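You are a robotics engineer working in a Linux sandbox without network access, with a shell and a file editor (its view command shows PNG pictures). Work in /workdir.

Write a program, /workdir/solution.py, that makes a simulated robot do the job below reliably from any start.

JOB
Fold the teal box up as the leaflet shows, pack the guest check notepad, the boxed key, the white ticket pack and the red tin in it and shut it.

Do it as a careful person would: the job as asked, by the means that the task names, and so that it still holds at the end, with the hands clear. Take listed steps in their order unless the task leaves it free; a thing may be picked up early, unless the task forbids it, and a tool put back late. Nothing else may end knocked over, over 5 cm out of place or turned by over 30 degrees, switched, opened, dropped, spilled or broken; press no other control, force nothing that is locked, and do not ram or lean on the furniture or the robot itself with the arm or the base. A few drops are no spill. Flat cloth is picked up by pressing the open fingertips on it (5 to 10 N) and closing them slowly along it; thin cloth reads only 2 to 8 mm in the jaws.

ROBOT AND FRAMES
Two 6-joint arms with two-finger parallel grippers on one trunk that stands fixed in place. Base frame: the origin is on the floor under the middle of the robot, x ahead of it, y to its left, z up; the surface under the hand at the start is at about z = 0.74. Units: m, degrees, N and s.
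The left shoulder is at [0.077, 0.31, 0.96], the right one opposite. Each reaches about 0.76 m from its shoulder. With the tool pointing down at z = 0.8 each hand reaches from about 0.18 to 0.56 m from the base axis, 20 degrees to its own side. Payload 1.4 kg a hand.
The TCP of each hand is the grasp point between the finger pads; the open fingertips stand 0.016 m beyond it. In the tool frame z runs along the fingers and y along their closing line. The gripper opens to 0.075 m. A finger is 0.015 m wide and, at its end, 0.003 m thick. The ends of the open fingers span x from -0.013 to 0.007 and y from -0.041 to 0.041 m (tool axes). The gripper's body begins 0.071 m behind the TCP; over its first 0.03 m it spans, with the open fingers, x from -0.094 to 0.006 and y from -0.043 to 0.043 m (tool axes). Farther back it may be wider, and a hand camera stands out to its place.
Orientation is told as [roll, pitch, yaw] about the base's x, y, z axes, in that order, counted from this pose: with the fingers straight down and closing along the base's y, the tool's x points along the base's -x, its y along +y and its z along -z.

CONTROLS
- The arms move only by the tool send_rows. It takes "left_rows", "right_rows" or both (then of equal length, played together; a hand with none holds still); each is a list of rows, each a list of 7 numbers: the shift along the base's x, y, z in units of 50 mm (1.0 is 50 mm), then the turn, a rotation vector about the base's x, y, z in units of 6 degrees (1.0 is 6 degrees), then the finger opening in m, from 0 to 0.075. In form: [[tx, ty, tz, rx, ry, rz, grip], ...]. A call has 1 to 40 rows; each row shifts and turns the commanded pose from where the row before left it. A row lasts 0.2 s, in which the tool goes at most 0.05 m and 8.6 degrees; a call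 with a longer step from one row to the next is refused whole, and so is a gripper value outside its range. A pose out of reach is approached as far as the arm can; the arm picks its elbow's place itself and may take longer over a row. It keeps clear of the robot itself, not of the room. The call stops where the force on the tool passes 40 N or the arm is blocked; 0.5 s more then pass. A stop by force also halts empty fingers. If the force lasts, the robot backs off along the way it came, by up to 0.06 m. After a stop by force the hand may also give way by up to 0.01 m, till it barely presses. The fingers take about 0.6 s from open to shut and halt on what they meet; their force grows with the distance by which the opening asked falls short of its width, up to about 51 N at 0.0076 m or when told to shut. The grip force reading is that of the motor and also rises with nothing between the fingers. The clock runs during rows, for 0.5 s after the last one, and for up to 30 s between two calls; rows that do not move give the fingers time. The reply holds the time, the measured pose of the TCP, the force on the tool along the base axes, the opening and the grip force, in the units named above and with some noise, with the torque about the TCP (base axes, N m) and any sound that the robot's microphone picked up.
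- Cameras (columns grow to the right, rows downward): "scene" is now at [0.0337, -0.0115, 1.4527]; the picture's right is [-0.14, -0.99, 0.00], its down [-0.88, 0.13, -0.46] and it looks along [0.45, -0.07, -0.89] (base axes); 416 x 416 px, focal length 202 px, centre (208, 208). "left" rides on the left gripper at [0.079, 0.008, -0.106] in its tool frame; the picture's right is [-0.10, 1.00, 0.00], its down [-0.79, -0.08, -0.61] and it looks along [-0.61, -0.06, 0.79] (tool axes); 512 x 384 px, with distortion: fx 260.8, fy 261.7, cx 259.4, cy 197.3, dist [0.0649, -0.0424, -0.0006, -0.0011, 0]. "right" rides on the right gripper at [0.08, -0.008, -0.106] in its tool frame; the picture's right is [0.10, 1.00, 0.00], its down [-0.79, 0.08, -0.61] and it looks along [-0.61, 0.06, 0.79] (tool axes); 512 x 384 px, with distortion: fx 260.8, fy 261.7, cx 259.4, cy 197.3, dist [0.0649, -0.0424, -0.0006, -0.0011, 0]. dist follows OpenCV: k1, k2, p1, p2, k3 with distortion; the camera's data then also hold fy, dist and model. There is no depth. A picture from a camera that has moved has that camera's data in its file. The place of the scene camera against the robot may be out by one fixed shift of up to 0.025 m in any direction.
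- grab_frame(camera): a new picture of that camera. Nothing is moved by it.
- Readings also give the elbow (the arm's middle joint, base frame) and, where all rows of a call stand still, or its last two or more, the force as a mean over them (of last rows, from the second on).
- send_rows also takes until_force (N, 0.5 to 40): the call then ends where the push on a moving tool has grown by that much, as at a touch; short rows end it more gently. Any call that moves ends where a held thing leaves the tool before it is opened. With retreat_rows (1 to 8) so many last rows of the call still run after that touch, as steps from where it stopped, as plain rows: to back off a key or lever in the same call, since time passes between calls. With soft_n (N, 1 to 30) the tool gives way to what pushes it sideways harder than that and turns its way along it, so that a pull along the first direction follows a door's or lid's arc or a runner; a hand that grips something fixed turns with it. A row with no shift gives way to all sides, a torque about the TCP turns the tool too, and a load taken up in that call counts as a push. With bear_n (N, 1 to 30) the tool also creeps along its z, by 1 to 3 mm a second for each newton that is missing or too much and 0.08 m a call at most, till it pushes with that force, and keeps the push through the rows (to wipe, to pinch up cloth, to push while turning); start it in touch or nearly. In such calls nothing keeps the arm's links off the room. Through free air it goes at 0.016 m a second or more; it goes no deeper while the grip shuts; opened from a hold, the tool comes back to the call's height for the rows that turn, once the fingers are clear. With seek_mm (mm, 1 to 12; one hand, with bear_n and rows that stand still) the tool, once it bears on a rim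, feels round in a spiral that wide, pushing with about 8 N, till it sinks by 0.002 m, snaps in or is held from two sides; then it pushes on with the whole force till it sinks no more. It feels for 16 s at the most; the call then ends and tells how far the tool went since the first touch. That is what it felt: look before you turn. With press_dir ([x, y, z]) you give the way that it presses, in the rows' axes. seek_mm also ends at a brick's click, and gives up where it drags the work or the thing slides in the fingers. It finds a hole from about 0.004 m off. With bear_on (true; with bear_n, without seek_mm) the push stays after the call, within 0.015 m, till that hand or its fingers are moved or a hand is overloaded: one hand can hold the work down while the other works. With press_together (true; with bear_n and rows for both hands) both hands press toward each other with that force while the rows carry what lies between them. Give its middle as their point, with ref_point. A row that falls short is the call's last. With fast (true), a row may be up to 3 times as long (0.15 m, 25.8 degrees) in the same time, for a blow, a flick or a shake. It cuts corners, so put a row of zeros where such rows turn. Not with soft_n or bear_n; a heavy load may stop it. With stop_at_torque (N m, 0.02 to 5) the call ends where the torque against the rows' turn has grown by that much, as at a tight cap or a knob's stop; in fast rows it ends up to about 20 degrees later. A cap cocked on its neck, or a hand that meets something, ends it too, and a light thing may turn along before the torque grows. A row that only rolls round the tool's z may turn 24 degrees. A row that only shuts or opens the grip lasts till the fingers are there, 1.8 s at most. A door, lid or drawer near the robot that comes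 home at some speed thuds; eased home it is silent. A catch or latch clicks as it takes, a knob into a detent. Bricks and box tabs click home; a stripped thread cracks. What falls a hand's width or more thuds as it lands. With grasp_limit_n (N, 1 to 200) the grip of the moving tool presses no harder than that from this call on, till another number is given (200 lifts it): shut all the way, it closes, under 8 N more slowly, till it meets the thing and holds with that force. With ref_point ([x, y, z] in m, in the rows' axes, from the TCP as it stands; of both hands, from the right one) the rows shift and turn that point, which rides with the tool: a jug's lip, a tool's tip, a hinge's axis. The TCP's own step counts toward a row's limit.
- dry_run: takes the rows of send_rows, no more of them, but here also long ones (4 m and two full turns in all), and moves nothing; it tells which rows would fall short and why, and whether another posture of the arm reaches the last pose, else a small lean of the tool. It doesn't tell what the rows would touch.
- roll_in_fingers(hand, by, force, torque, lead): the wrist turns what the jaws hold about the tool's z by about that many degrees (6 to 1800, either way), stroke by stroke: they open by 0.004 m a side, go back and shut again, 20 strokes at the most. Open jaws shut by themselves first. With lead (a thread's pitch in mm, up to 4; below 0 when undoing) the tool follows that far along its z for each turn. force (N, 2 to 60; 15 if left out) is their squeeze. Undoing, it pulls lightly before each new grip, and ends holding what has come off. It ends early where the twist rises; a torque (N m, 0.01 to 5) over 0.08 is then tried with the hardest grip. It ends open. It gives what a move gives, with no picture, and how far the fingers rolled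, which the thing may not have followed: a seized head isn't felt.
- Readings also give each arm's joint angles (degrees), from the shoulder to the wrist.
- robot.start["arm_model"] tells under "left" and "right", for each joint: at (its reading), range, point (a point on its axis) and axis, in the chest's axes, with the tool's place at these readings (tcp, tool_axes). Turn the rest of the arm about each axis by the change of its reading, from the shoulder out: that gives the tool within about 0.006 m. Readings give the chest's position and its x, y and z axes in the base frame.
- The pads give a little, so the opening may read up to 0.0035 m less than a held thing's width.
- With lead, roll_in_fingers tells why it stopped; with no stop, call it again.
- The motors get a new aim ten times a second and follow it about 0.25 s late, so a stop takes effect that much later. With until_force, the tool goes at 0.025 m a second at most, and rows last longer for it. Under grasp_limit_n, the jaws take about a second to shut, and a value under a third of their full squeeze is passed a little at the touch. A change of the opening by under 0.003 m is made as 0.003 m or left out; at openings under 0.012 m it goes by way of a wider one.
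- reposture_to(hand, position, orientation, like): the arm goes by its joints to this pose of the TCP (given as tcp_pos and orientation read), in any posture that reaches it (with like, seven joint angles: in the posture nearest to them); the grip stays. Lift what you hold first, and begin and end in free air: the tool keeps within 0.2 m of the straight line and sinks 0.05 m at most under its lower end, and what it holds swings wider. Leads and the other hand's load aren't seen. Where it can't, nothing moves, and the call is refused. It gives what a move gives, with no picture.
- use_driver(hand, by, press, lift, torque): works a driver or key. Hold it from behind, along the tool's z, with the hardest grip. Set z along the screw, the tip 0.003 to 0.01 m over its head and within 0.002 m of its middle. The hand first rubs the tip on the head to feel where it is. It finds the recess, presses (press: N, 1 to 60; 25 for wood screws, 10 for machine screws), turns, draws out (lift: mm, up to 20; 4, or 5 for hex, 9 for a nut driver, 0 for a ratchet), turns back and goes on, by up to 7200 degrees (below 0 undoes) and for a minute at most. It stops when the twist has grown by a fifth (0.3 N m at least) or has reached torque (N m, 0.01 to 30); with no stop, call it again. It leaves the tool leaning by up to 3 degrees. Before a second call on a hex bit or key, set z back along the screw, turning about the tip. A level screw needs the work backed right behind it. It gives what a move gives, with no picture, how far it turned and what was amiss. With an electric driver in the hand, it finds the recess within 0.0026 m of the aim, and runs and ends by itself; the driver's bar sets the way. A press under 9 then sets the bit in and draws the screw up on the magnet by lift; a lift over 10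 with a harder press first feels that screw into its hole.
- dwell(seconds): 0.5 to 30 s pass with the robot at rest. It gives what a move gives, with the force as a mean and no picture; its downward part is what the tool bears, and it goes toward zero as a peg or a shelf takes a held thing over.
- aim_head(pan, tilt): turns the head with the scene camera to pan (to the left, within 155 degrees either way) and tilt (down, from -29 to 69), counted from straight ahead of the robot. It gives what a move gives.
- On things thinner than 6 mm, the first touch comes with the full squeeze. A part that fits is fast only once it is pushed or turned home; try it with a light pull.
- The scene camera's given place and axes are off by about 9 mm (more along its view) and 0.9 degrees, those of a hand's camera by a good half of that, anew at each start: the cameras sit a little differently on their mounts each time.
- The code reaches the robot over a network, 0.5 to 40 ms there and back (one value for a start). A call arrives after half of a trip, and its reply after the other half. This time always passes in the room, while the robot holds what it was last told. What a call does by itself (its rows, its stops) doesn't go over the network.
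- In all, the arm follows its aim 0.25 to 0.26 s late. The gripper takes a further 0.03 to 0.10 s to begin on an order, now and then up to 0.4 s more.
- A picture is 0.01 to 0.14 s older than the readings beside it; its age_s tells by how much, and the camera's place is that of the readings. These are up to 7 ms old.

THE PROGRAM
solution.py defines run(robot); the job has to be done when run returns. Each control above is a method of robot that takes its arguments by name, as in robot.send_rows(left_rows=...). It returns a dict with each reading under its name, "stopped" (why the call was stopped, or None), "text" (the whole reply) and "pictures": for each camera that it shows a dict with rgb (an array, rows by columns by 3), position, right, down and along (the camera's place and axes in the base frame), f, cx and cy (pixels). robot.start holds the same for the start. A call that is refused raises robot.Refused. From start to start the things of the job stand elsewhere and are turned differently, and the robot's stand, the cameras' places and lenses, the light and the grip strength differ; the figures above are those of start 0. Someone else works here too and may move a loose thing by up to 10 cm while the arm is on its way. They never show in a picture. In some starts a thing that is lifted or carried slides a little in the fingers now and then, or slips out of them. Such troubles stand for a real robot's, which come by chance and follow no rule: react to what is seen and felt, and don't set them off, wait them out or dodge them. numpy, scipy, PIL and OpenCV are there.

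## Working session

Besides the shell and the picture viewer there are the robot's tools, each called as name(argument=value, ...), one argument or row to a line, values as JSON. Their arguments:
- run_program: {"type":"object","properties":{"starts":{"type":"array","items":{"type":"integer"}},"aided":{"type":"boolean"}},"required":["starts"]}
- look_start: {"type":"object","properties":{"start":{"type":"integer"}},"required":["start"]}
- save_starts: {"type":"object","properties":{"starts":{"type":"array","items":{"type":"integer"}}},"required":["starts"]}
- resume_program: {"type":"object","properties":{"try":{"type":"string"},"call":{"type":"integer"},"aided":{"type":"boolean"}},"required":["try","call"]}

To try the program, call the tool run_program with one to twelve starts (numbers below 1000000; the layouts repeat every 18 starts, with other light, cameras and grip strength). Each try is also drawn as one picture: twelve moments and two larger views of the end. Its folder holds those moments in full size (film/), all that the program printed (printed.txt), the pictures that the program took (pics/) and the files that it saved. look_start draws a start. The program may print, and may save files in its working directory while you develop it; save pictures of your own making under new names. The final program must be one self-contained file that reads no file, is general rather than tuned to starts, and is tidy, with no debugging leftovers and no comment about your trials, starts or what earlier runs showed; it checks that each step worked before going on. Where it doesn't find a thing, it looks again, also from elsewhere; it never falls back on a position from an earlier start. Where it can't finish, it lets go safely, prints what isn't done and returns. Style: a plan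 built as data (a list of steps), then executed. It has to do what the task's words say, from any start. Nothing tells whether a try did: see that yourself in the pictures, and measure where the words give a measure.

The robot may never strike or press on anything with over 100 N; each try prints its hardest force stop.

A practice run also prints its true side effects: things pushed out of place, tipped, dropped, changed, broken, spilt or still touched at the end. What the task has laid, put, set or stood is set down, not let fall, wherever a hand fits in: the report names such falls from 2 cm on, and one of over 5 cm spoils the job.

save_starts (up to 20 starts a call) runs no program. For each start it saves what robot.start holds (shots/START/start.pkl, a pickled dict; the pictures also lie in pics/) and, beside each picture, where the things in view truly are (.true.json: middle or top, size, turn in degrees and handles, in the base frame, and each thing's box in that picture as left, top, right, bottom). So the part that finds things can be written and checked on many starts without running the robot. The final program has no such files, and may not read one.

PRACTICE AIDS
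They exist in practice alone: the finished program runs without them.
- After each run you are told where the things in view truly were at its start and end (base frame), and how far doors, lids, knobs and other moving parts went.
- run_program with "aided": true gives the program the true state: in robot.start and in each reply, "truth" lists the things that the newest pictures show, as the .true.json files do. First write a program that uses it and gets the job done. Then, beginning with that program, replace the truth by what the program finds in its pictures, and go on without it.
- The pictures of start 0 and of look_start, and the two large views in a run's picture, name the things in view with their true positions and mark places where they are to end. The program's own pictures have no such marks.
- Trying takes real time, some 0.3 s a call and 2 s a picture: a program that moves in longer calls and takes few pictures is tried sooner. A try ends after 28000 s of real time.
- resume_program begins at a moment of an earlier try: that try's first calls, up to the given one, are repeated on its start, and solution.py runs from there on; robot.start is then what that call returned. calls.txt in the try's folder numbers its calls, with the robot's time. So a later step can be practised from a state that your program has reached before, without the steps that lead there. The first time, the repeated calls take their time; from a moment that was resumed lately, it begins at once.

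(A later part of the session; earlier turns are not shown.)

```bash
cd /workdir && cat src/rig.py src/calib.py src/job.py
```

```text
class Failed(Exception):
    """A step that did not come off."""


class Rig:
    """The two arms and the cameras. Its poses are real ones: the motors' readings put right by the calibration."""

    def __init__(self, robot):
        self.robot = robot
        self.reply = robot.start
        self.table, self.clicks = None, 0
        self.forget_calibration()
        self.aim = {h: self.read_pose(h) for h in HANDS}
        self.grip = {h: float(np.clip(self.gap(h), 0, OPEN)) for h in HANDS}

    def forget_calibration(self):
        self.offsets = {h: np.zeros(6) for h in HANDS}
        self.mounts = {camera: np.eye(4) for camera in (*HANDS, 'scene')}

    def call(self, control, **arguments):
        try:
            self.reply = {**self.reply, 'stopped': None, 'heard': '', **getattr(self.robot, control)(**arguments)}
        except self.robot.Refused as refusal:
            raise Failed(f'{control} was refused: {refusal}') from None
        self.clicks += str(self.reply['heard']).count('click')
        return self.reply

    def gap(self, hand):
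        return self.reply[hand + '_finger_gap']

    def force(self, hand):
        return np.array(self.reply[hand + '_contact_force'])

    def torque(self, hand):
        return np.array(self.reply[hand + '_wrist_torque'])

    def read_pose(self, hand):
        R = Rot.from_euler('xyz', self.reply[hand + '_orientation'], degrees=True).as_matrix()
        return frame(R @ DOWN, self.reply[hand + '_tcp_pos'])

    def to_real(self, hand, T):
        return forward(hand, inverse(hand, T) + self.offsets[hand])

    def to_motor(self, hand, T):
        """The pose to ask the motors for, held within their range."""
        return forward(hand, np.clip(inverse(hand, T) - self.offsets[hand], *(Q_RANGE + (.5, -.5)).T))

    def pose(self, hand):
        return self.to_real(hand, self.read_pose(hand))

    def target(self, hand):
        return self.to_real(hand, self.aim[hand])

    def joints(self, hand):
        return inverse(hand, self.pose(hand))

    def room(self, hand, poses):
        """By how many degrees poses keep within the arm's range, or by how many millimetres off what stands on the table."""
        room = joint_room(hand, poses, self.offsets[hand])
        if self.table is None:
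            return room
        return np.minimum(room, 1000 * self.table.clearance(apply_all(poses, HAND_OUTLINE)).min(-1))

    def rows_to(self, stations, step, turn):
        """Cuts the way from the hands' aims through the stations into pieces of one row each."""
        last, rows = {h: self.aim[h] for h in stations[0]}, []
        for station in stations:
            length = max(max(np.linalg.norm(T[:3, 3] - last[h][:3, 3]) / step, np.linalg.norm(turn_between(last[h], T)) / turn)
                         for h, (T, _) in station.items())
            pieces = max(int(np.ceil(length - 1e-6)), 1)
            rows += [{h: (blend(last[h], T, (k + 1) / pieces), gap) for h, (T, gap) in station.items()} for k in range(pieces)]
            last = {h: T for h, (T, _) in station.items()}
        return rows

    def send(self, rows, options):
        """Plays rows. Gives the number of the one in which they were stopped, or None."""
        arguments = {}
        for h in rows[0]:
            poses = [self.aim[h]] + [row[h][0] for row in rows]
            arguments[h + '_rows'] = [np.r_[(B - A)[:3, 3] / .05, turn_between(A, B) / 6, row[h][1]].tolist()
                                      for A, B, row in zip(poses, poses[1:], rows)]
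        reply = self.call('send_rows', **arguments, **options)
        done = len(rows)
        if reply['stopped']:
            done = min(int(re.search(r'row (\d+)|$', reply['stopped'])[1] or done), done)
        for h, (T, gap) in rows[done - 1].items():
            self.aim[h], self.grip[h] = self.read_pose(h) if 'out of reach' in reply['text'] else T, gap
        if reply['stopped']:
            self.aim = {h: self.read_pose(h) for h in HANDS}
            return done - 1

    def move(self, paths, grip=None, step=0.04, turn=7.0, rest=0, **options):
        """Takes the hands through lists of poses, in step with each other. Tells whether they got to the end.

        A hand's grip is one opening, or one for each of its poses."""
        hands, count = {*paths, *(grip or {})}, max(map(len, paths.values()), default=1)
        ways = {h: [self.to_motor(h, T) for T in paths.get(h, ())] or [self.aim[h]] for h in HANDS}
        gaps = {h: np.broadcast_to({**self.grip, **(grip or {})}[h], count) for h in HANDS}
        stations = [{h: (ways[h][min(i, len(ways[h]) - 1)], float(gaps[h][i])) for h in HANDS} for i in range(count)]
        rows = self.rows_to(stations + stations[-1:] * rest, step, turn)
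        while rows:
            stop = self.send([{h: row[h] for h in hands} for row in rows[:40]], options)
            if stop is None:
                rows = rows[40:]
            elif 'left the tool' in self.reply['stopped']:
                hands, rows = HANDS, self.rows_to(rows[min(stop + 1, len(rows) - 1):], step, turn)
            else:
                return False
        return True

    def route(self, hand, T, height):
        """A way through free air: straight up to a height, over by the joints, straight down."""
        up, down = ([shifted(end, EZ * rise) for rise in np.linspace(0, most, int(np.ceil(most / .045)) + 1)]
                    for end in (self.target(hand), T) for most in [max(height - end[2, 3], 0)])
        a, b = (np.clip(inverse(hand, way[-1]), *Q_RANGE.T) for way in (up, down))
        count = int(max(np.abs(b - a).max() / 7, np.linalg.norm(down[-1][:3, 3] - up[-1][:3, 3]) / .035)) + 1
        s = np.linspace(0, 1, count + 1)[1:, None]

        def over(reach_first):
            share = s + reach_first * s * (1 - s) * (-1, 1, 1, 1, -1, -1)
            return [shifted(P, EZ * max(height - P[2, 3], 0)) for q in a + (b - a) * share for P in [forward(hand, q)]]

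        best = max(map(over, (0, 1, -1)), key=lambda way: self.room(hand, np.array(way[:-1])).min(initial=20) if count > 1 else 0)
        return up[1:] + best[:-1] + down[::-1]

    def travel(self, targets, height=TABLE + .13, **options):
        if not self.move({h: self.route(h, T, height) for h, T in targets.items()}, step=.048, turn=8.4, **options):
            raise Failed(f"an arm was stopped on its way: {self.reply['stopped']}")

    def park_pose(self, hand):
        return frame(rot(EZ, 30 * SIDE[hand]) @ DOWN, [.24, .45 * SIDE[hand], 1.0])

    def park(self, *hands):
        away = [h for h in hands if np.linalg.norm((self.target(h) - self.park_pose(h))[:3, 3]) > .03]
        if away:
            self.travel({h: self.park_pose(h) for h in away}, height=TABLE + .19)

    def look(self, camera):
        view = View(self.call('grab_frame', camera=camera)['pictures'][camera])
        view.camera, view.told = camera, view.T
        view.tool = self.read_pose(camera) if camera in HANDS else None
        view.T = self.camera_pose(view)
        for hand in HANDS:
            parts = arm_parts(hand, self.joints(hand), self.gap(hand))
            view.hide(parts[:FINGER_PARTS + 1] if hand == camera else parts, 4 if camera == 'scene' else 7)
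        return view

    def camera_pose(self, view):
        if view.tool is None:
            return view.told @ self.mounts['scene']
        return self.to_real(view.camera, view.tool) @ inv(view.tool) @ view.told @ self.mounts[view.camera]


# Leans of the hand (outward, sideways, about itself) from which it looks at the flat box to learn its own errors.
SURVEY = {'right': [(0, 0, 0), (-22, 0, -85), (10, 35, -30), (-25, -30, 25), (28, -20, 70), (0, 10, 100), (-12, -40, -50)],
          'left': [(0, 0, 0), (-15, 10, 60), (25, 30, 20), (5, -30, -25), (35, -10, -45), (10, 0, -85), (-10, 20, -20)]}
HEAD_POSES = [(-10, 60), (-25, 54), (8, 54)]


def leaning(hand, point, outward, sideways, spin):
    """Tool axes for a hand near a point, counted from the plane of its arm."""
    pan = np.degrees(np.arctan2(point[1] - .3 * SIDE[hand], point[0] - .06))
    return rot(EZ, pan) @ rot(EY, -outward) @ rot(EX, sideways) @ rot(EZ, spin) @ DOWN


def survey_pose(rig, hand, box, lean, lens):
    """A pose with that lean from which the hand's camera sees much of the box's outline, widely spread."""
    rim = apply(box.T, RIM_POINT[~RIM_CREASE])
    mount = inv(lens.tool) @ lens.told
    options = []
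    for point in block(np.arange(.24, .56, .04), np.arange(-.5, .25, .05), (TABLE + .13, TABLE + .19)):
        T = frame(leaning(hand, point, *lean), point)
        if joint_room(hand, T) > 8 and rig.table.clearance(apply(T, HAND_OUTLINE)).min() > .055:
            P = apply(inv(T @ mount), rim)
            uv = lens.pixels(P)
            seen = sample(lens.free, uv[None])[0] > 0
            if seen.sum() > 30:
                options.append((np.sum(seen / np.linalg.norm(P, axis=1)) * np.linalg.det(np.cov(uv[seen].T)) ** .5, T))
    return max(options, key=lambda option: option[0])[1] if options else None


def finger_ends(hand):
    """The points of the open fingers that the hand's camera sees as their ends."""
    return block((.0035,), np.array([-1, 1]) * (OPEN / 2 + .0021) - .001 * SIDE[hand], (.014,))


def finger_pixels(views):
    """The ends of what stays dark in all of a hand's pictures."""
    view, pixels = views[0], []
    light = np.percentile([v.smooth[..., 1] for v in views], 60, axis=0)
    for u, v in np.round(view.pixels(apply(inv(view.told) @ view.tool, finger_ends(view.camera)))).astype(int):
        patch = cv2.resize(light[v - 35:v + 35, u - 30:u + 30], None, fx=4, fy=4, interpolation=cv2.INTER_CUBIC)
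        labels, _ = ndimage.label(patch < np.mean(np.percentile(patch, (3, 60))))
        rows, columns = np.nonzero(labels == np.bincount(labels[-1], minlength=2)[1:].argmax() + 1)
        end = rows < rows.min() + 20
        pixels.append([u - 30 + (columns[end].mean() - 1.5) / 4, v - 35 + (rows[end].mean() - 1.5) / 4])
    return np.array(pixels)


def sighting(view, box, turns, span):
    """The flat box as one picture has it: its pose in the camera's axes and a weight, or None."""
    rough, _ = place_by_outline(view, box, turns, span)
    reaches = (6, 4, 3, 3, 2, 2) if view.camera == 'scene' else (20, 14, 10, 7, 5, 4, 3, 3)
    found, share, info = fit_box([view], rough, (.03, .03, .03, 4, 4, 5), {}, reaches)
    if share < .55:
        return None
    unexplained = np.diag(np.r_[[.001] * 3, [.0035] * 3] ** 2)
    spread = np.linalg.inv(info[:6, :6] + np.eye(6)) + unexplained
    return view, inv(view.T) @ found.T, np.linalg.cholesky(np.linalg.inv(spread)).T


def solve_calibration(rig, sightings, fingers, box):
    """Sets the joint offsets and camera mounts that make all sightings agree, and gives the box's place."""
    sigma = np.r_[[1.2, 1.2, 1.2, 3, 3, 3] * 2, [.005, .005, .007, .007, .007, .007] * 2,
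                  [.02, .02, .02, .012, .012, .012], .2, .2, 30, .002]
    start = level(*box.T[:2, 3], yaw_of(box.T))

    def adopt(u):
        p = u * sigma
        rig.offsets = {'left': p[:6], 'right': p[6:12]}
        rig.mounts = {'left': twist(p[12:18]), 'right': twist(p[18:24]), 'scene': twist(p[24:30])}
        return start @ frame(rot(EZ, p[32]), [p[30], p[31], p[33]])

    def misfit(u):
        T = adopt(u)
        errors = [W @ untwist(inv(rig.camera_pose(view) @ seen) @ T) for view, seen, W in sightings]
        errors += [(view.pixels(apply(inv(view.told @ rig.mounts[view.camera]) @ view.tool, finger_ends(view.camera))) - uv).ravel()
                   for view, uv in fingers]
        return np.concatenate([e / (1 + e @ e / 40) ** .25 for e in errors] + [u])

    return box.at(adopt(least_squares(misfit, np.zeros(len(sigma)), ftol=1e-4).x))


def find_blank(rig):
    for pan, tilt in HEAD_POSES:
        rig.call('aim_head', pan=pan, tilt=tilt)
        seen = sighting(rig.look('scene'), Box(level(.42, -.15, 0)), range(0, 360, 4), .35)
        if seen is not None:
            return seen
    raise Failed('the flat box was not found')


def calibrate(rig):
    """Uses the flat box as the target that shows the errors of the arms and cameras. Gives the box and the pictures."""
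    rig.forget_calibration()
    rig.travel({h: rig.park_pose(h) for h in HANDS}, grip=dict.fromkeys(HANDS, OPEN))
    view, place, _ = first = find_blank(rig)
    box = Box(view.T @ place)
    rig.table = Table(view, mat_colour([view], box), box)
    sightings, fingers = [first], []
    for hand in ('right', 'left'):
        views = [rig.look(hand)]
        for lean in SURVEY[hand]:
            T = survey_pose(rig, hand, box, lean, views[0])
            if T is not None:
                rig.travel({hand: T}, rest=2)
                views.append(rig.look(hand))
                seen = sighting(views[-1], box, range(-12, 13, 3), .06)
                if seen is not None:
                    sightings.append(seen)
                    box = solve_calibration(rig, sightings, fingers, box)
        fingers.append((views[0], finger_pixels(views)))
        rig.park(hand)
    last = find_blank(rig)
    drift = untwist(inv(view.told @ place) @ last[0].told @ last[1])
    if np.hypot(*drift[:2]) > .006 or abs(drift[5]) > .025:
        raise Failed('the box moved while it was being measured')
    box = solve_calibration(rig, sightings + [last], fingers, box)
    views = {camera: [view for view, _, _ in sightings + [last] if view.camera == camera] for camera in (*HANDS, 'scene')}
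    if min(len(views[hand]) for hand in HANDS) < 3:
        raise Failed('a hand camera did not make out the box')
    for view in sum(views.values(), []):
        view.T = rig.camera_pose(view)
    return box, views


HERE = np.eye(4)[None]
SPAN = {'side': WALL, 'front': WALL, 'inner': INNER_Y - INNER_END, 'wing': WING_X - LID_X, 'flap': FLAP_END - LID_END}


def crease_frame(box, name, along=0.0):
    """Axes on a crease: x the way its panel points when flat, y along the crease, z off the panel it hangs on."""
    parent, point, axis, _ = PANELS[name]
    return box.frames[parent] @ frame(np.column_stack([np.cross(EZ, axis), -axis, EZ]), point + along * np.abs(axis))


def polar(radius, degrees):
    return radius * np.array([np.cos(np.radians(degrees)), np.sin(np.radians(degrees))])


class Stance:
    """The right hand over a crease, its jaws closing across it. Places are (outward, up) from the crease;
    side tells how far outward of the jaws' middle the fingertip lies that is meant."""

    def __init__(self, box, name, along, slant, flip):
        self.name, self.along, self.slant, self.flip = name, along, slant, flip
        self.length = SPAN[name.rstrip('+-')]
        self.anchor(box)

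    def anchor(self, box):
        self.K = crease_frame(box, self.name, self.along)

    def point(self, place):
        return apply(self.K, [place[0], 0, place[1]])

    def pose(self, lean, place, side=0.0):
        R = self.K[:3, :3] @ rot(EY, -lean) @ rot(EX, self.slant) @ axes(-EZ, self.flip * EY)
        return tip_pose(R, self.point(place), self.flip * side)

    def pressing(self, force, lean, place, side=0.0, spot=None):
        outward, up = (0, -force) if np.isscalar(force) else force
        spot = (0, self.flip * side, TIP) if spot is None else spot
        return loaded('right', self.pose(lean, place, side), self.K[:3, :3] @ [outward, 0, up], spot)

    def spanning(self, inner, outer):
        """Lean, place and opening that put the two fingertips at these places."""
        apart = np.subtract(outer, inner)
        return np.degrees(np.arctan2(apart[1], apart[0])), inner + apart / 2, min(np.linalg.norm(apart), OPEN)

    def tip(self, rig, side=0.0):
        return apply(inv(self.K) @ rig.pose('right'), [0, self.flip * side, TIP])[::2]

    def lean(self, rig):
        return self.spanning(self.tip(rig), self.tip(rig, .01))[0]


class Way:
    """One way of doing something: the hand, the poses that decide it, how awkward it is, how far the hand
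    keeps off the card, and the points that it presses on, of which the first has to have the table under it."""

    def __init__(self, how, hand, poses, cost=0.0, room=np.inf, rests=()):
        self.how, self.hand, self.cost, self.room = how, hand, cost, room
        self.poses, self.rests = np.array(poses), np.array(rests)


class Job:
    """The robot, and what it knows of the box and the things."""

    def __init__(self, robot):
        self.rig = Rig(robot)
        self.box, self.doubts = None, []
        self.mats, self.things = {}, {}

    def right(self, path=(), gap=None, **options):
        """A move of the right hand alone."""
        return self.rig.move({'right': path} if len(path) else {}, None if gap is None else {'right': gap}, **options)

    def holds_card(self, least=.0005, most=.004):
        return least < self.rig.gap('right') < most

    def expect(self, angles, *doubts):
        """Notes how the creases should stand after what comes next, and how they may stand instead."""
        self.box, self.doubts = self.box.bent(angles), doubts

    def observe(self, *cameras):
        """Finds the box again from the head and from these hands, and settles the doubts about its creases."""
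        views = [self.rig.look(camera) for camera in ('scene', *cameras)]
        loose = set().union(*self.doubts)
        sigma = {n: 8 if n in loose else 3 if abs(angle) > 3 else .5 for n, angle in self.box.angles.items()}

        def fitted(start):
            return fit_box(views, start, (.015, .015, .0015, .4, .4, 5), sigma, (20, 14, 10, 7, 5, 4, 3, 3))[:2]

        states = [self.box.bent(angles) for angles in ({}, *self.doubts)]
        for turn, span in ((12, .05), (45, .15)):
            starts = [self.box] + [place_by_outline(views[0], state, range(-turn, turn + 1, 3), span)[0] for state in (states[0], states[-1])]
            near, _ = max(map(fitted, starts), key=lambda fit: fit[1])
            fits = [fitted(state.at(near.T)) for state in states]
            best = int(np.argmax([share + .03 * (k == 0) for k, (_, share) in enumerate(fits)]))
            box, share = fits[best]
            note('observe', self, cameras, fits, best)
            if share > .42:
                seen = {n: box.angles[n] for n in loose} if best else {}
                self.box, self.doubts = self.box.bent(seen).at(level(*box.T[:2, 3], yaw_of(box.T))), ()
                return
        raise Failed('the box does not look as it should')

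    def merit(self, way, moves=HERE):
        """How good a way is after each of these moves of what it works on. It is far below zero where it cannot be done."""
        poses = moves[:, None] @ way.poses
        room, cost = np.minimum(self.rig.room(way.hand, poses).min(1), way.room), way.cost
        if len(way.rests):
            inset = 1000 * self.rig.table.inset(apply_all(moves, way.rests))
            room, cost = np.minimum(room, inset[:, 0]), cost + 4 * (inset.min(1) < 0)
        stretch = np.maximum(60 - inverse(way.hand, poses)[..., 2].min(1), 0)
        return np.minimum(room, 12) - cost - stretch / 5 - 100 * (room < 0)

    def choose(self, ways, what):
        way = max(ways, key=lambda way: self.merit(way)[0], default=None)
        note('choose', self, what, way)
        if way is None or self.merit(way)[0] < -50:
            raise Failed(f'no hand gets at {what}')
        return way.how

    def places(self, yaws):
        """Places for the box on the free part of the table."""
        front = self.rig.table.front
        places = np.array([level(x, y, yaw) for x in np.arange(front + .06, front + .28, .015)
                           for y in np.arange(-.46, -.15, .02) for yaw in yaws])
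        return places[self.lying_room(places) > 0]

    def rims_at(self, places):
        return apply_all(places @ inv(self.box.T), rim_points(self.box)[::3])

    def lying_room(self, places):
        """By how many millimetres the box would keep off the obstacles at these places, and far enough on the table."""
        table = self.rig.table
        floor = apply_all(places @ inv(self.box.T), self.box.corners('floor'))
        return 1000 * np.minimum(table.clearance(self.rims_at(places)).min(1) - .008, table.inset(floor).min(1) + .04)

    def loose_things(self):
        """The things that are not in the box."""
        return {name: T for name, T in self.things.items() if not inside(self.box, name, T)}


def slide_path(start, goal):
    """The box's places on a straight slide. It turns so that its lid never points away from the robot."""
    first, last = ((yaw_of(T) + 80) % 360 - 80 for T in (start, goal))
    count = int(max(abs(last - first) / 8, np.linalg.norm(goal[:3, 3] - start[:3, 3]) / .03)) + 2
    return np.array([level(x, y, yaw) for x, y, yaw in np.linspace([*start[:2, 3], first], [*goal[:2, 3], last], count)])


def handle_ways(box):
    for name, slant, flip in itertools.product(('side-', 'side+'), (0, 15, -15), (1, -1)):
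        if box.angles[name] > 60:
            s = Stance(box, name, 0, slant, flip)
            yield Way(s, 'right', [s.pose(0, (0, .03)), s.pose(0, (0, .11))], abs(slant) / 5)


def slide(job, goal):
    """Takes the box by a side wall and slides it to a place, or as far toward it as one grip allows."""
    rig, path = job.rig, slide_path(job.box.T, goal)
    rig.park('left')
    clear_away(job, path)
    moves = path @ inv(job.box.T)
    merits = {way: np.minimum.accumulate(job.merit(way, moves)) for way in handle_ways(job.box)}
    count = max((np.sum(merit > -50) for merit in merits.values()), default=0)
    if count < 2:
        raise Failed('no hand gets at a wall to slide the box by')
    way = max(merits, key=lambda way: merits[way][count - 1])
    note('slide', job, way, path[count - 1])
    rig.travel({'right': way.poses[1]}, grip={'right': .04}, height=TABLE + .19, rest=1)
    job.observe('right')
    way.how.anchor(job.box)
    job.right([way.how.pose(0, (0, .03))], step=.025, rest=1)
    job.right(gap=0, grasp_limit_n=200, rest=2)
    if not job.holds_card():
        raise Failed('the side wall is not between the fingers')
    job.right(moves[1:count] @ way.poses[0], step=.015, turn=4, rest=2)
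    job.box = job.box.at(path[count - 1])
    job.right(gap=.035, rest=1)
    job.right([moves[count - 1] @ way.poses[1]], rest=2)
    job.observe('right')


def arrange(job, *needs):
    """Sees to it that the box lies where each need, a list of ways, can be met well, with no thing in the way."""
    origin, needs = inv(job.box.T), [[way for way in need if way.room > 0] for need in needs]

    def worth(places):
        merit = np.min([np.max([job.merit(way, places @ origin) for way in need], 0) for need in needs], 0)
        apart = job.rig.table.distance([footprint(name, T) for name, T in job.loose_things().items()])
        crowded = job.rig.table.read(apart, job.rims_at(places)).min(1) < .02
        return np.minimum(merit, 9) + np.clip(job.lying_room(places), -20, 15) / 5 - 3 * crowded

    places = job.places(range(-30, 46, 5))
    worths = worth(places)
    for _ in range(5):
        moves = inv(job.box.T) @ places
        gains = worths - worth(job.box.T[None]) - 2.5 - 8 * np.linalg.norm(moves[:, :2, 3], axis=1) - np.arccos(np.clip(moves[:, 0, 0], -1, 1))
        note('arrange', job, worth(job.box.T[None]), worths, gains, places)
        if gains.max() < 0:
            break
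        slide(job, places[gains.argmax()])
    clear_away(job, job.box.T[None])


def turn_lid_left(job):
    """A box that lies with its lid to the right is first turned crosswise, with the lid toward the robot."""
    for _ in range(3):
        if abs(yaw_of(job.box.T)) < 105:
            return
        places = job.places([90])
        rooms = [min(job.lying_room(slide_path(job.box.T, place)[2:]).min(), 15) for place in places]
        inset = job.rig.table.inset(places[:, :3, 3])
        slide(job, places[np.argmax(rooms - 100 * abs(inset - .14) - 40 * abs(places[:, 1, 3] + .28))])
    raise Failed('the box would not turn round')
```

```bash
cd /workdir && cat src/fold.py src/dev.py
```

```text
SIDES = ('side-', 'side+')
EARS = ('front ear+', 'back ear+', 'back ear-', 'front ear-')
HEEL = np.array([-.06, 0, -.055])

# For each kind of panel: where along its crease it may be taken, how far it is bent and how far the hand leans for that.
# The flap is left well short of square, since its spring against the front wall is what keeps the lid shut.
FOLDS = {'side': ((0, -.02, .02), 150, 38), 'inner': ((0, -.015, .015, -.034, .034), 90, 0),
         'wing': ((.215, .205, .225), 150, 38), 'flap': ((0, .02, -.02, .04), 106, 16)}


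def set_after(bend):
    """The angle that a crease springs back to after it was held bent that far."""
    return .635 * bend - 6.3


def panel_ways(box, name, pry_lean, also=lambda s: []):
    places, _, lean = FOLDS[name.rstrip('+-')]
    others = rim_points(box, [n for n in NAMES if name not in carried_by(n)], .012)
    for along, slant, flip in itertools.product(places, (0, -15, 15, -30, 30), (1, -1)):
        s = Stance(box, name, along, slant, flip)
        wide = [s.pose(-2, (.025, 0)), s.pose(pry_lean, (-.01, 0), -OPEN / 2), s.pose(0, (.025, .07))]
        narrow = [s.pose(lean, polar(.035, 90 + lean)), s.pose(0, (0, .11))]
        room = min(clear_of(others, wide, OPEN), clear_of(others, narrow, .01))
        yield Way(s, 'right', wide + narrow + also(s), abs(slant) / 3 + 30 * abs(along - places[0]), room,
                  [s.point((-.012, 0)), s.point((.063, 0))])


def pry(job, s, most, tilt):
    """Bends a flat panel up a little: one fingertip holds the card down, the other lifts the panel by its cut edge.
    Tells whether the edge stayed on the fingertip for long enough."""
    rig, inside = job.rig, .012
    wide = min(OPEN, s.length + inside + .009)
    place, lean = np.array([-inside, CARD / 2]), -1.0
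    for _ in range(3):
        job.right([s.pose(lean, (place[0], .012), -wide / 2)], wide)
        job.right([s.pose(lean, (place[0], 0), -wide / 2)], step=.006, rest=1)
        job.right([s.pressing(21, lean, place, -wide / 2)], step=.02)
        trace(job, s, 'press')
        miss = s.tip(rig, -wide / 2)[0] + inside
        if abs(miss) < .0035:
            break
        place[0] -= .8 * miss
    for _ in range(4):
        on_outer = np.dot(rig.torque('right'), s.K[:3, 1]) < 0
        if not on_outer and s.lean(rig) < tilt:
            break
        lean += .5 if on_outer else -.7
        job.right([s.pressing(21, lean, place, -wide / 2)])
    job.right([s.pressing(21, lean, place, -wide / 2 + .001)], 0, grasp_limit_n=13, rest=3)
    trace(job, s, 'pinch')
    gap, caught = rig.gap('right'), []
    place = (s.tip(rig, -gap / 2)[0], CARD / 2)
    for limit, leans in ((12, range(2, 19, 4)), (11, range(22, most + 1, 4))):
        job.right([s.pressing(21, lean, place, -gap / 2) for lean in leans], grasp_limit_n=limit)
        trace(job, s, 'leant')
        caught.append(rig.gap('right') > s.length - .008)
    easing = [s.pressing(force, share * most, place, -OPEN / 2) for force, share in ((10, .8), (5, .6), (2, .4), (0, .2))]
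    job.right(easing + [s.pose(0, (-inside, z), -OPEN / 2) for z in (.01, .06)], OPEN, rest=1)
    return caught[0]


def hover(job, s):
    job.rig.travel({'right': s.pose(0, (.025, .06))}, grip={'right': OPEN}, height=TABLE + .14, rest=2)
    job.observe('right')
    s.anchor(job.box)


def lift_edge(job, s, lean):
    """Pries a panel till its edge stays clear of the table."""
    for tilt in (.2, -.4, .6, -.8, .2, -.4):
        hover(job, s)
        if pry(job, s, lean, tilt):
            return job.expect({s.name: 13})
    raise Failed(f'the {s.name} would not come off the table')


def climb(job, s):
    """Shuts the jaws on a panel that stands up a little, rising with it till it is upright between them."""
    depth = s.length * np.sin(np.radians(min(job.box.angles[s.name] + 2, 24))) + .001
    gaps = np.array([s.length - .008, .036, .028, .021, .015, .009, 0])
    path = [s.pressing(6, 0, polar(s.length, np.degrees(np.arctan2(depth, gap))) - (0, depth), gap / 2) for gap in gaps]
    job.right([s.pose(-1, (-.010, .01), -OPEN / 2)], step=.02)
    job.right([s.pressing(5, -1, (-.010, CARD / 2), -OPEN / 2)], step=.008, rest=1)
    job.right(path[:1], gaps[0], grasp_limit_n=200, rest=2)
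    job.right(path[1:], gaps[1:], rest=1)
    for limit in (45, 200):
        job.right(gap=0, grasp_limit_n=limit)
    trace(job, s, 'climbed', True)
    return job.holds_card()


def take_panel(job, s, pry_lean):
    """Ends with the panel upright between the jaws."""
    for attempt in range(4):
        if attempt or job.box.angles[s.name] < 10:
            lift_edge(job, s, pry_lean)
        for _ in range(2):
            hover(job, s)
            if climb(job, s):
                return
            job.right([s.pose(0, (.025, .06))], OPEN, rest=2)
    raise Failed(f'the fingers did not get hold of the {s.name}')


def bend(job, s, most, lean):
    """Bends the panel in the jaws far over, holds it there a while, and lets it spring back."""
    x, radius = s.tip(job.rig)
    s.K = s.K @ frame(None, [x, 0, 0])

    def bending(angle):
        tilt = min(angle - 90, lean, np.interp(angle, (145, 175), (38, 8)))
        beyond = np.radians(angle - 90 - tilt)
        gap = (s.length - radius) * np.sin(beyond) + .003 if beyond > .01 else 0
        return s.pressing(8, tilt, polar(radius, angle), gap / 2), gap

    job.right(*zip(*map(bending, np.r_[np.linspace(90, 90 + lean, 7)[1:], np.linspace(90 + lean, most, 5)[1:]])), rest=2)
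    job.rig.call('dwell', seconds=8)
    trace(job, s, 'held', True)
    job.right([s.pose(min(a - 90, lean - 8), polar(radius + .002, a)) for a in np.linspace(most - 15, 90, 7)], .03)
    job.right([s.pose(0, (0, .11))], rest=2)


def fold_panel(job, name):
    """Folds up a side, a wing or the flap."""
    _, most, lean = FOLDS[name.rstrip('+-')]
    wanted = set_after(most)
    if job.box.angles[name] > wanted - 15:
        return
    if any(job.box.angles[side] > 60 for side in SIDES):
        arrange(job, panel_ways(job.box, name, 30))
    job.rig.park('left')
    s = job.choose(panel_ways(job.box, name, 30), f'the {name}')
    take_panel(job, s, 30)
    job.expect({name: wanted}, {name: wanted - 30}, {name: 15})
    bend(job, s, most, lean)
    job.observe('right')
    if job.box.angles[name] < wanted - 15:
        raise Failed(f'the {name} did not stay up')


def fold_sides(job):
    """Folds up the side that is easier to get at; that is then the handle by which the box is laid ready for the other."""
    first, second = sorted(SIDES, key=lambda n: -job.box.angles[n] - max(job.merit(way)[0] for way in panel_ways(job.box, n, 30)))
    fold_panel(job, first)
    turn_lid_left(job)
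    fold_panel(job, second)


def loosen_inner_wall(job):
    """Lifts the inner wall's edge off the table while no ears stand in the hand's way."""
    if job.box.angles['inner'] < 10:
        arrange(job, panel_ways(job.box, 'inner', 42))
        lift_edge(job, job.choose(panel_ways(job.box, 'inner', 42), 'the inner wall'), 42)


def hold_ways(box):
    for x, pitch, spin in itertools.product((-.03, .03), (30, 40, 20), (-90, -60, 60, 90)):
        point = apply(box.T, [x, .26, CARD])
        T = tip_pose(leaning('left', point, pitch, 0, spin), point)
        yield Way(T, 'left', [T], abs(pitch - 30) / 5 + abs(abs(spin) - 90) / 30 + (x > 0), rests=[point])


def hold_down(job):
    """The left hand pins the lid to the table, unless it does so already."""
    rig = job.rig
    if rig.pose('left')[2, 3] > TABLE + .03 or rig.force('left')[2] < 8:
        T = job.choose(hold_ways(job.box), 'the lid')
        rig.travel({'left': shifted(T, .015 * EZ)}, grip={'left': 0}, height=TABLE + .10)
        rig.move({'left': [T]}, step=.006)
        rig.move({'left': [loaded('left', T, -18 * EZ)]}, step=.02, rest=1)


def ear_pose(box, name, angle, flip, up=0.0):
    K = crease_frame(box, name, np.sign(PANELS[name][3][0, 0]) * (HX + .033 + up))
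    out, top = K[:3, :3] @ rot(EY, -angle) @ EX, K[:3, 1] * np.sign(K[2, 1])
    return tip_pose(axes(-top, flip * out), K[:3, 3] + out * (.035 + .004 * flip))


def ear_ways(box, name):
    return [Way(flip, 'right', [ear_pose(box, name, a, flip, up) for a in (0, 45, 90, 140) for up in (0, .07)]) for flip in (1, -1)]


def fold_ear(job, name, most=140):
    rig, wanted = job.rig, set_after(most)
    flip = job.choose(ear_ways(job.box, name), f'the {name}')
    start = job.box.angles[name]

    def poses(angles, up=0.0):
        return [ear_pose(job.box, name, angle, flip, up) for angle in angles]

    rig.travel({'right': poses([start], .06)[0]}, grip={'right': .04}, height=TABLE + .10, rest=2)
    job.observe('right')
    job.right(poses([start], .06) + poses([start]), step=.03, rest=1)
    job.right(gap=0, grasp_limit_n=200, rest=2)
    if not job.holds_card():
        raise Failed(f'the {name} is not between the fingers')
    job.expect({name: wanted}, {name: 45}, {name: 10})
    job.right(poses(np.linspace(start, most, 19)[1:]), turn=8.4, rest=1)
    rig.call('dwell', seconds=8)
    job.right(poses(np.linspace(most, wanted, 9)[1:]), turn=8.4, rest=1)
    job.right(gap=.025, rest=1)
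    job.right(poses([wanted], .07), rest=2)
    job.observe('right')
    if job.box.angles[name] < 60:
        raise Failed(f'the {name} did not stay turned in')


def fold_ears(job):
    ears = [name for name in EARS if job.box.angles[name] < 60]
    arrange(job, hold_ways(job.box), *(ear_ways(job.box, name) for name in ears))
    hold_down(job)
    for name in ears:
        fold_ear(job, name)


def on_inner(front, inner, radius):
    """The place that far up the inner wall, with both walls' angles counted from the table."""
    return polar(WALL + .0044, front) + polar(radius, inner)


def raise_ways(box):
    def raised(s):
        return [Stance(box, 'front', s.along, s.slant, s.flip).pose(55, on_inner(88, 145, .038))]

    return panel_ways(box, 'inner', 22, raised)


def raise_front(job):
    """Pulls the front wall upright by the inner wall; both spring back half way."""
    s = job.choose(raise_ways(job.box), 'the inner wall')
    take_panel(job, s, 22)
    radius = s.tip(job.rig)[1]
    s = Stance(job.box, 'front', s.along, s.slant, s.flip)
    job.expect({'front': 42, 'top': 8, 'inner': 40}, {'front': 20}, {'front': 0, 'top': 0})
    way = [(5, 92), (15, 100), (30, 112), (45, 124), (60, 134), (75, 141), (88, 145)]
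    job.right([s.pressing(polar(-3, f) + polar(f / 70, f + 90), w - 90, on_inner(f, w, radius)) for f, w in way], rest=2)
    job.rig.call('dwell', seconds=4)
    trace(job, s, 'raised', True)
    job.right([s.pose(w - 90, on_inner(f, w, radius)) for f, w in ((70, 122), (50, 100))])
    job.right(gap=.025, rest=1)
    job.right([s.pose(10, on_inner(50, 100, .075)), s.pose(0, (.03, .15))], rest=2)
    job.observe('right')
    if job.box.angles['front'] < 28:
        raise Failed('the front wall did not come up')


def ridge_stance(box, flip):
    """The jaws astride the front wall, so slanted that the heel of the hand comes down on its ridge."""
    return Stance(box, 'front', .05 * flip, 25 * flip, flip)


def ridge_ways(box):
    return [Way(flip, 'right', [ridge_stance(box, flip).pose(0, (0, z)) for z in (0, .09)], flip > 0) for flip in (1, -1)]


def roll_ways(box):
    for way in ridge_ways(box):
        s = Stance(box, 'front', .01 * way.how, 0, way.how)
        yield Way(s, 'right', [*way.poses, s.pose(-35, (.07, .09)), s.pose(-45, (-.015, .06)), s.pose(0, (0, .02))], way.cost)


def roll_inner(job, s):
    """Pushes the front wall up against the ears and wipes the inner wall over them, till the double wall is between the jaws."""
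    front, inner, gap = job.box.angles['front'], sum(job.box.angles[n] for n in ('front', 'top', 'inner')), .045

    def pushing(share, clear):
        f, w = front + share * (88 - front), inner + share * (148 - inner)
        return s.pose(-35, on_inner(f, w, .030) + polar(clear, w - 90), -gap / 2)

    job.rig.travel({'right': shifted(pushing(0, .018), .02 * EZ)}, grip={'right': gap})
    job.right([pushing(0, .018)], step=.025)
    job.right([pushing(share, .004) for share in np.linspace(0, 1, 5)], step=.012, rest=1)
    trace(job, s, 'up', True)
    for angle, radius, force in ((160, .033, 1), (180, .036, 2), (200, .039, 3), (220, .042, 5), (235, .044, 6), (250, .045, 6), (260, .046, 5), (270, .047, 4)):
        tip = np.array([-.002, WALL + .003]) + polar(radius, angle) + polar(.002, angle - 90)
        lean, place, gap = s.spanning(tip, (.0015, min(.046, tip[1])))
        job.right([s.pressing((-1, -force), lean, place)], gap if angle < 270 else 0, step=.01, rest=1, grasp_limit_n=200)
    trace(job, s, 'rolled', True)


def press_ridge(job, s, x, inward, force, lean=0, height=.018):
    place = np.array([x, .058]) - polar(.058 - height, 90 + lean)
    job.right([s.pressing((-inward, -force), lean, place, spot=HEEL)], step=.01, turn=5, rest=2)
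    trace(job, s, f'heel {force}', True)


def lock_inner(job, s):
    """Flattens the ridge with the heel of the hand, squeezes the double wall and presses it down till its tabs click."""
    rig = job.rig
    x, clicks = s.tip(rig)[0], rig.clicks
    job.right([s.pose(0, (x, .028))], .020, rest=1)
    s = ridge_stance(job.box, s.flip)
    press_ridge(job, s, x + .002, 0, 0, -3, .03)
    for force in (25, 28, 30):
        press_ridge(job, s, x + .002, 0, 12, -3)
        press_ridge(job, s, x + .002, 6, force, -3)
        press_ridge(job, s, x, 0, 0, 0, .022)
        for limit in (12, 8):
            job.right(gap=0, grasp_limit_n=limit, rest=2)
        for inward, down in ((0, 8), (0, 15), (0, 28), (6, 30)):
            press_ridge(job, s, x, inward, down)
        job.right(gap=0, grasp_limit_n=200, rest=2)
        job.right([s.pose(0, (x, .03))], .02, rest=2)
        if rig.clicks >= clicks + 2:
            break
    job.right([s.pose(0, (-.002, z)) for z in (.045, .06, .09)], OPEN, step=.02, rest=2)


def fold_front(job):
    """Front wall up, inner wall rolled over the ears and clicked into the floor."""
    rig = job.rig
    if job.box.angles['front'] > 80:
        return
    arrange(job, hold_ways(job.box), raise_ways(job.box), roll_ways(job.box))
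    hold_down(job)
    if job.box.angles['front'] < 28:
        raise_front(job)
    s = job.choose(roll_ways(job.box), 'the front wall')
    job.expect({}, {'front': 55, 'top': 45, 'inner': 65})
    roll_inner(job, s)
    clicks = rig.clicks
    lock_inner(job, s)
    locked, sprung = {'front': 90, 'top': 88, 'inner': 92}, {'front': 55, 'top': 45, 'inner': 65}
    job.expect(*((locked, sprung) if rig.clicks > clicks else (sprung, locked)))
    job.observe('right')
    if job.box.angles['front'] < 80:
        raise Failed('the inner wall did not click home')


def tipped(box, angle):
    return box.T @ about(-EX, (0, HY, CARD / 2), angle) @ inv(box.T)


def tip_ways(box):
    lid, tray = rim_points(box, ('lid', 'flap', 'wing-', 'wing+')), rim_points(box, (*EARS, 'front', 'inner'))
    for name, along, slant, flip, most in itertools.product(SIDES, (0, -.007), (-30, -27, -18, 18, 27, 30), (1, -1), (88, 76)):
        s = Stance(box, name, along, slant, flip)
        T = s.pose(0, (0, .038))
        poses = [tipped(box, angle) @ T for angle in np.linspace(0, most, 5)]
        room = min(clear_of(tray, [T], .02), clear_of(lid, poses, .002))
        yield Way((s, most), 'right', poses + [shifted(T, .06 * EZ)], (88 - most) / 4 + (name == 'side+'), room, [apply(box.T, (-.05, HY, 0))])


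def fold_back(job):
    """Creases the back wall by tipping the tray over toward the lid, which the table holds back."""
    rig = job.rig
    if job.box.angles['back'] > 18:
        return
    arrange(job, tip_ways(job.box))
    s, most = job.choose(tip_ways(job.box), 'a side wall')
    rig.travel({'right': s.pose(0, (0, .09))}, grip={'right': .03}, height=TABLE + .12, rest=1)
    job.observe('right')
    s.anchor(job.box)
    job.right([s.pose(0, (0, z)) for z in (.09, .038)], step=.03, rest=1)
    job.right(gap=0, grasp_limit_n=200, rest=2)
    if not job.holds_card():
        raise Failed('the side wall is not between the fingers')
    T = rig.pose('right')
    path = [tipped(job.box, angle) @ T for angle in np.linspace(0, most, 13)]
    job.expect({'back': 34 - .6 * (88 - most)}, {'back': 0})
    job.right([loaded('right', P, -3 * EZ) for P in path[1:]], step=.02, rest=1)
    rig.call('dwell', seconds=10)
    trace(job, s, 'tipped', True)
    job.right(path[-2::-1], step=.02, rest=1)
    job.right(gap=.03, rest=2)
    job.right([shifted(T, .06 * EZ)])
    rig.park('right')
    job.observe()
    if job.box.angles['back'] < 18:
        raise Failed('the back wall did not come up')


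def seat_ridge(job):
    """Presses the front wall's ridge down again, which tipping the tray works up a little."""
    arrange(job, ridge_ways(job.box))
    flip = job.choose(ridge_ways(job.box), 'the front wall')
    job.rig.travel({'right': ridge_stance(job.box, flip).pose(0, (-.002, .08))}, grip={'right': .03}, height=TABLE + .19, rest=1)
    job.observe('right')
    s = ridge_stance(job.box, flip)
    for force, height in ((0, .07), (0, .032), (8, .018), (15, .018), (25, .018), (0, .032)):
        press_ridge(job, s, -.002, 0, force, 0, height)
    job.right([s.pose(0, (-.002, .09))], .04, rest=1)
    job.rig.park('right')
    job.observe()


import pickle, time, traceback, sys, copy
LOG = []
TRUE = {}
JOB = [None]
GRIP = {}
np.set_printoptions(precision=3, suppress=True, linewidth=200)
TN = {'front': 'front wall', 'top': 'wall top', 'inner': 'inner wall', 'back': 'back wall', 'lid': 'lid', 'flap': 'lid flap'}
for _n, _w in (('-', 'left'), ('+', 'right')):
    TN.update({'side' + _n: _w + ' side', 'wing' + _n: _w + ' lid wing', 'front ear' + _n: _w + ' front ear', 'back ear' + _n: _w + ' back ear'})
_call = Rig.call


def packed(v):
    if isinstance(v, Box):
        return ('BOX', v.T, v.angles)
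    return copy.deepcopy(v)


def snapshot(rig):
    job = JOB[0]
    if LOG:
        LOG[-1]['after'] = dict(offsets=dict(rig.offsets), mounts=dict(rig.mounts), aim=copy.deepcopy(rig.aim), grip={**rig.grip, **GRIP}, true=dict(TRUE),
                                job={k: packed(v) for k, v in vars(job).items() if k != 'rig'} if job else {})


def _logged(self, control, **kw):
    snapshot(self)
    r = _call(self, control, **kw)
    for h in HANDS:
        if h + '_rows' in kw and control == 'send_rows':
            GRIP[h] = kw[h + '_rows'][-1][6]
    if control == 'grab_frame':
        for t in r.get('truth') or []:
            TRUE[t['name']] = t
    rec = {k: v for k, v in r.items() if k not in ('pictures', 'truth')}
    if control == 'grab_frame':
        rec['pictures'] = {kw['camera']: r['pictures'][kw['camera']]}
        rec['truth'] = r.get('truth')
        rec['true'] = dict(TRUE)
    f = sys._getframe(1)
    stack = []
    while f and len(stack) < 6:
        stack.append(f.f_code.co_name)
        f = f.f_back
    rec.update(control=control, args=kw, aim={h: self.aim[h].copy() for h in HANDS}, offsets=dict(self.offsets), mounts=dict(self.mounts), stack=stack)
    LOG.append(rec)
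    if control == 'send_rows' and (r['stopped'] or 'out of reach' in r['text']) and 'until_force' not in kw:
        print('  !', len(LOG), stack[1:4], (r['stopped'] or '')[:90], [l[:150] for l in r['text'].split('\n') if 'reach' in l or 'meet' in l])
    for l in r['text'].split('\n'):
        if control != 'grab_frame' and any(w in l.lower() for w in ('click', 'thud', 'sound', 'heard', 'crack')):
            print('  sound', len(LOG), l[:150])
    return r


Rig.call = _logged


def true_box():
    b = TRUE['teal box']
    return Box(frame(rot(EZ, b['yaw']), [*b['centre'][:2], TABLE]), {n: TRUE.get('teal box ' + t, {}).get('now', 0.0) for n, t in TN.items()})


def run(robot):
    rig = Rig(robot)
    try:
        main(rig)
    except Exception:
        print(traceback.format_exc(limit=-2))
    finally:
        snapshot(rig)
        pickle.dump(LOG, open('log.pkl', 'wb'))


_observe = Job.observe


def _obs(self, *a, **kw):
    before = self.box
    share = _observe(self, *a, **kw)
    t = true_box()
    if not hasattr(self, 'shift'):
        self.shift = self.box.T @ inv(t.T)
    e = untwist(inv(self.shift @ t.T) @ self.box.T) * [1000, 1000, 1000, 57.3, 57.3, 57.3]
    print(f'  see #{len(LOG)}', self.box.T[:2, 3], round(yaw_of(self.box.T), 1), 'share', round(share, 2), 'err', e[[0, 1, 2, 5]].round().astype(int),
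          ' '.join(f'{n}:{a:.0f}/{t.angles[n]:.0f}' for n, a in self.box.angles.items() if abs(a - t.angles[n]) > 3 or abs(before.angles[n] - t.angles[n]) > 2 or n in (kw.get('unsure') or ())))
    LOG[-1].update(guess=(before.T, before.angles), seen=(self.box.T, self.box.angles), observe=(a, kw), shift=self.shift)
    if USE_TRUE_ANGLES:
        if abs(e[:2]).max() > 6:
            self.box = self.box.at(self.shift @ t.T)
        self.box = self.box.bent(t.angles)
    return share


def _trace(self, s, tag, look=True):
    rig, hand = self.rig, s.hand
    g = rig.gap(hand)
    tips = np.r_[s.tip(rig, -g / 2), s.tip(rig, g / 2)] * 1000
    F = s.K[:3, :3].T @ rig.force(hand)
    z = s.K[:3, :3].T @ rig.pose(hand)[:3, 2]
    if TRACE and look:
        rig.call('grab_frame', camera=hand)
    t = true_box()
    print(f'   #{len(LOG)}', s.name, tag, tips.round().astype(int), 'lean', round(s.lean(rig), 1), 'gap', round(g * 1000, 1), rig.reply[hand + '_grip_force'], 'F', F.round().astype(int), round(float(rig.torque(hand) @ s.K[:3, 1]), 1),
          *([' '.join(f'{n}:{a:.0f}' for n, a in t.angles.items() if abs(a - self.box.angles[n]) > 2), TRUE['teal box']['centre'][:2]] if TRACE and look else []))


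USE_TRUE_ANGLES = True
TRACE = True
Job.observe = _obs
Job.trace = _trace


def begin(rig):
    job = JOB[0] = Job(rig)
    if RESUME:
        import base64
        r = pickle.loads(base64.b64decode(RESUME))
        rig.offsets, rig.mounts, rig.aim, rig.grip = r['offsets'], r['mounts'], r['aim'], r['grip']
        TRUE.update(r['true'])
        vars(job).update({k: Box(*v[1:]) if isinstance(v, tuple) and len(v) == 3 and isinstance(v[0], str) else v for k, v in r['job'].items()})
        LOG.extend({'control': 'none', 'text': ''} for _ in range(r['n']))
    return job
```

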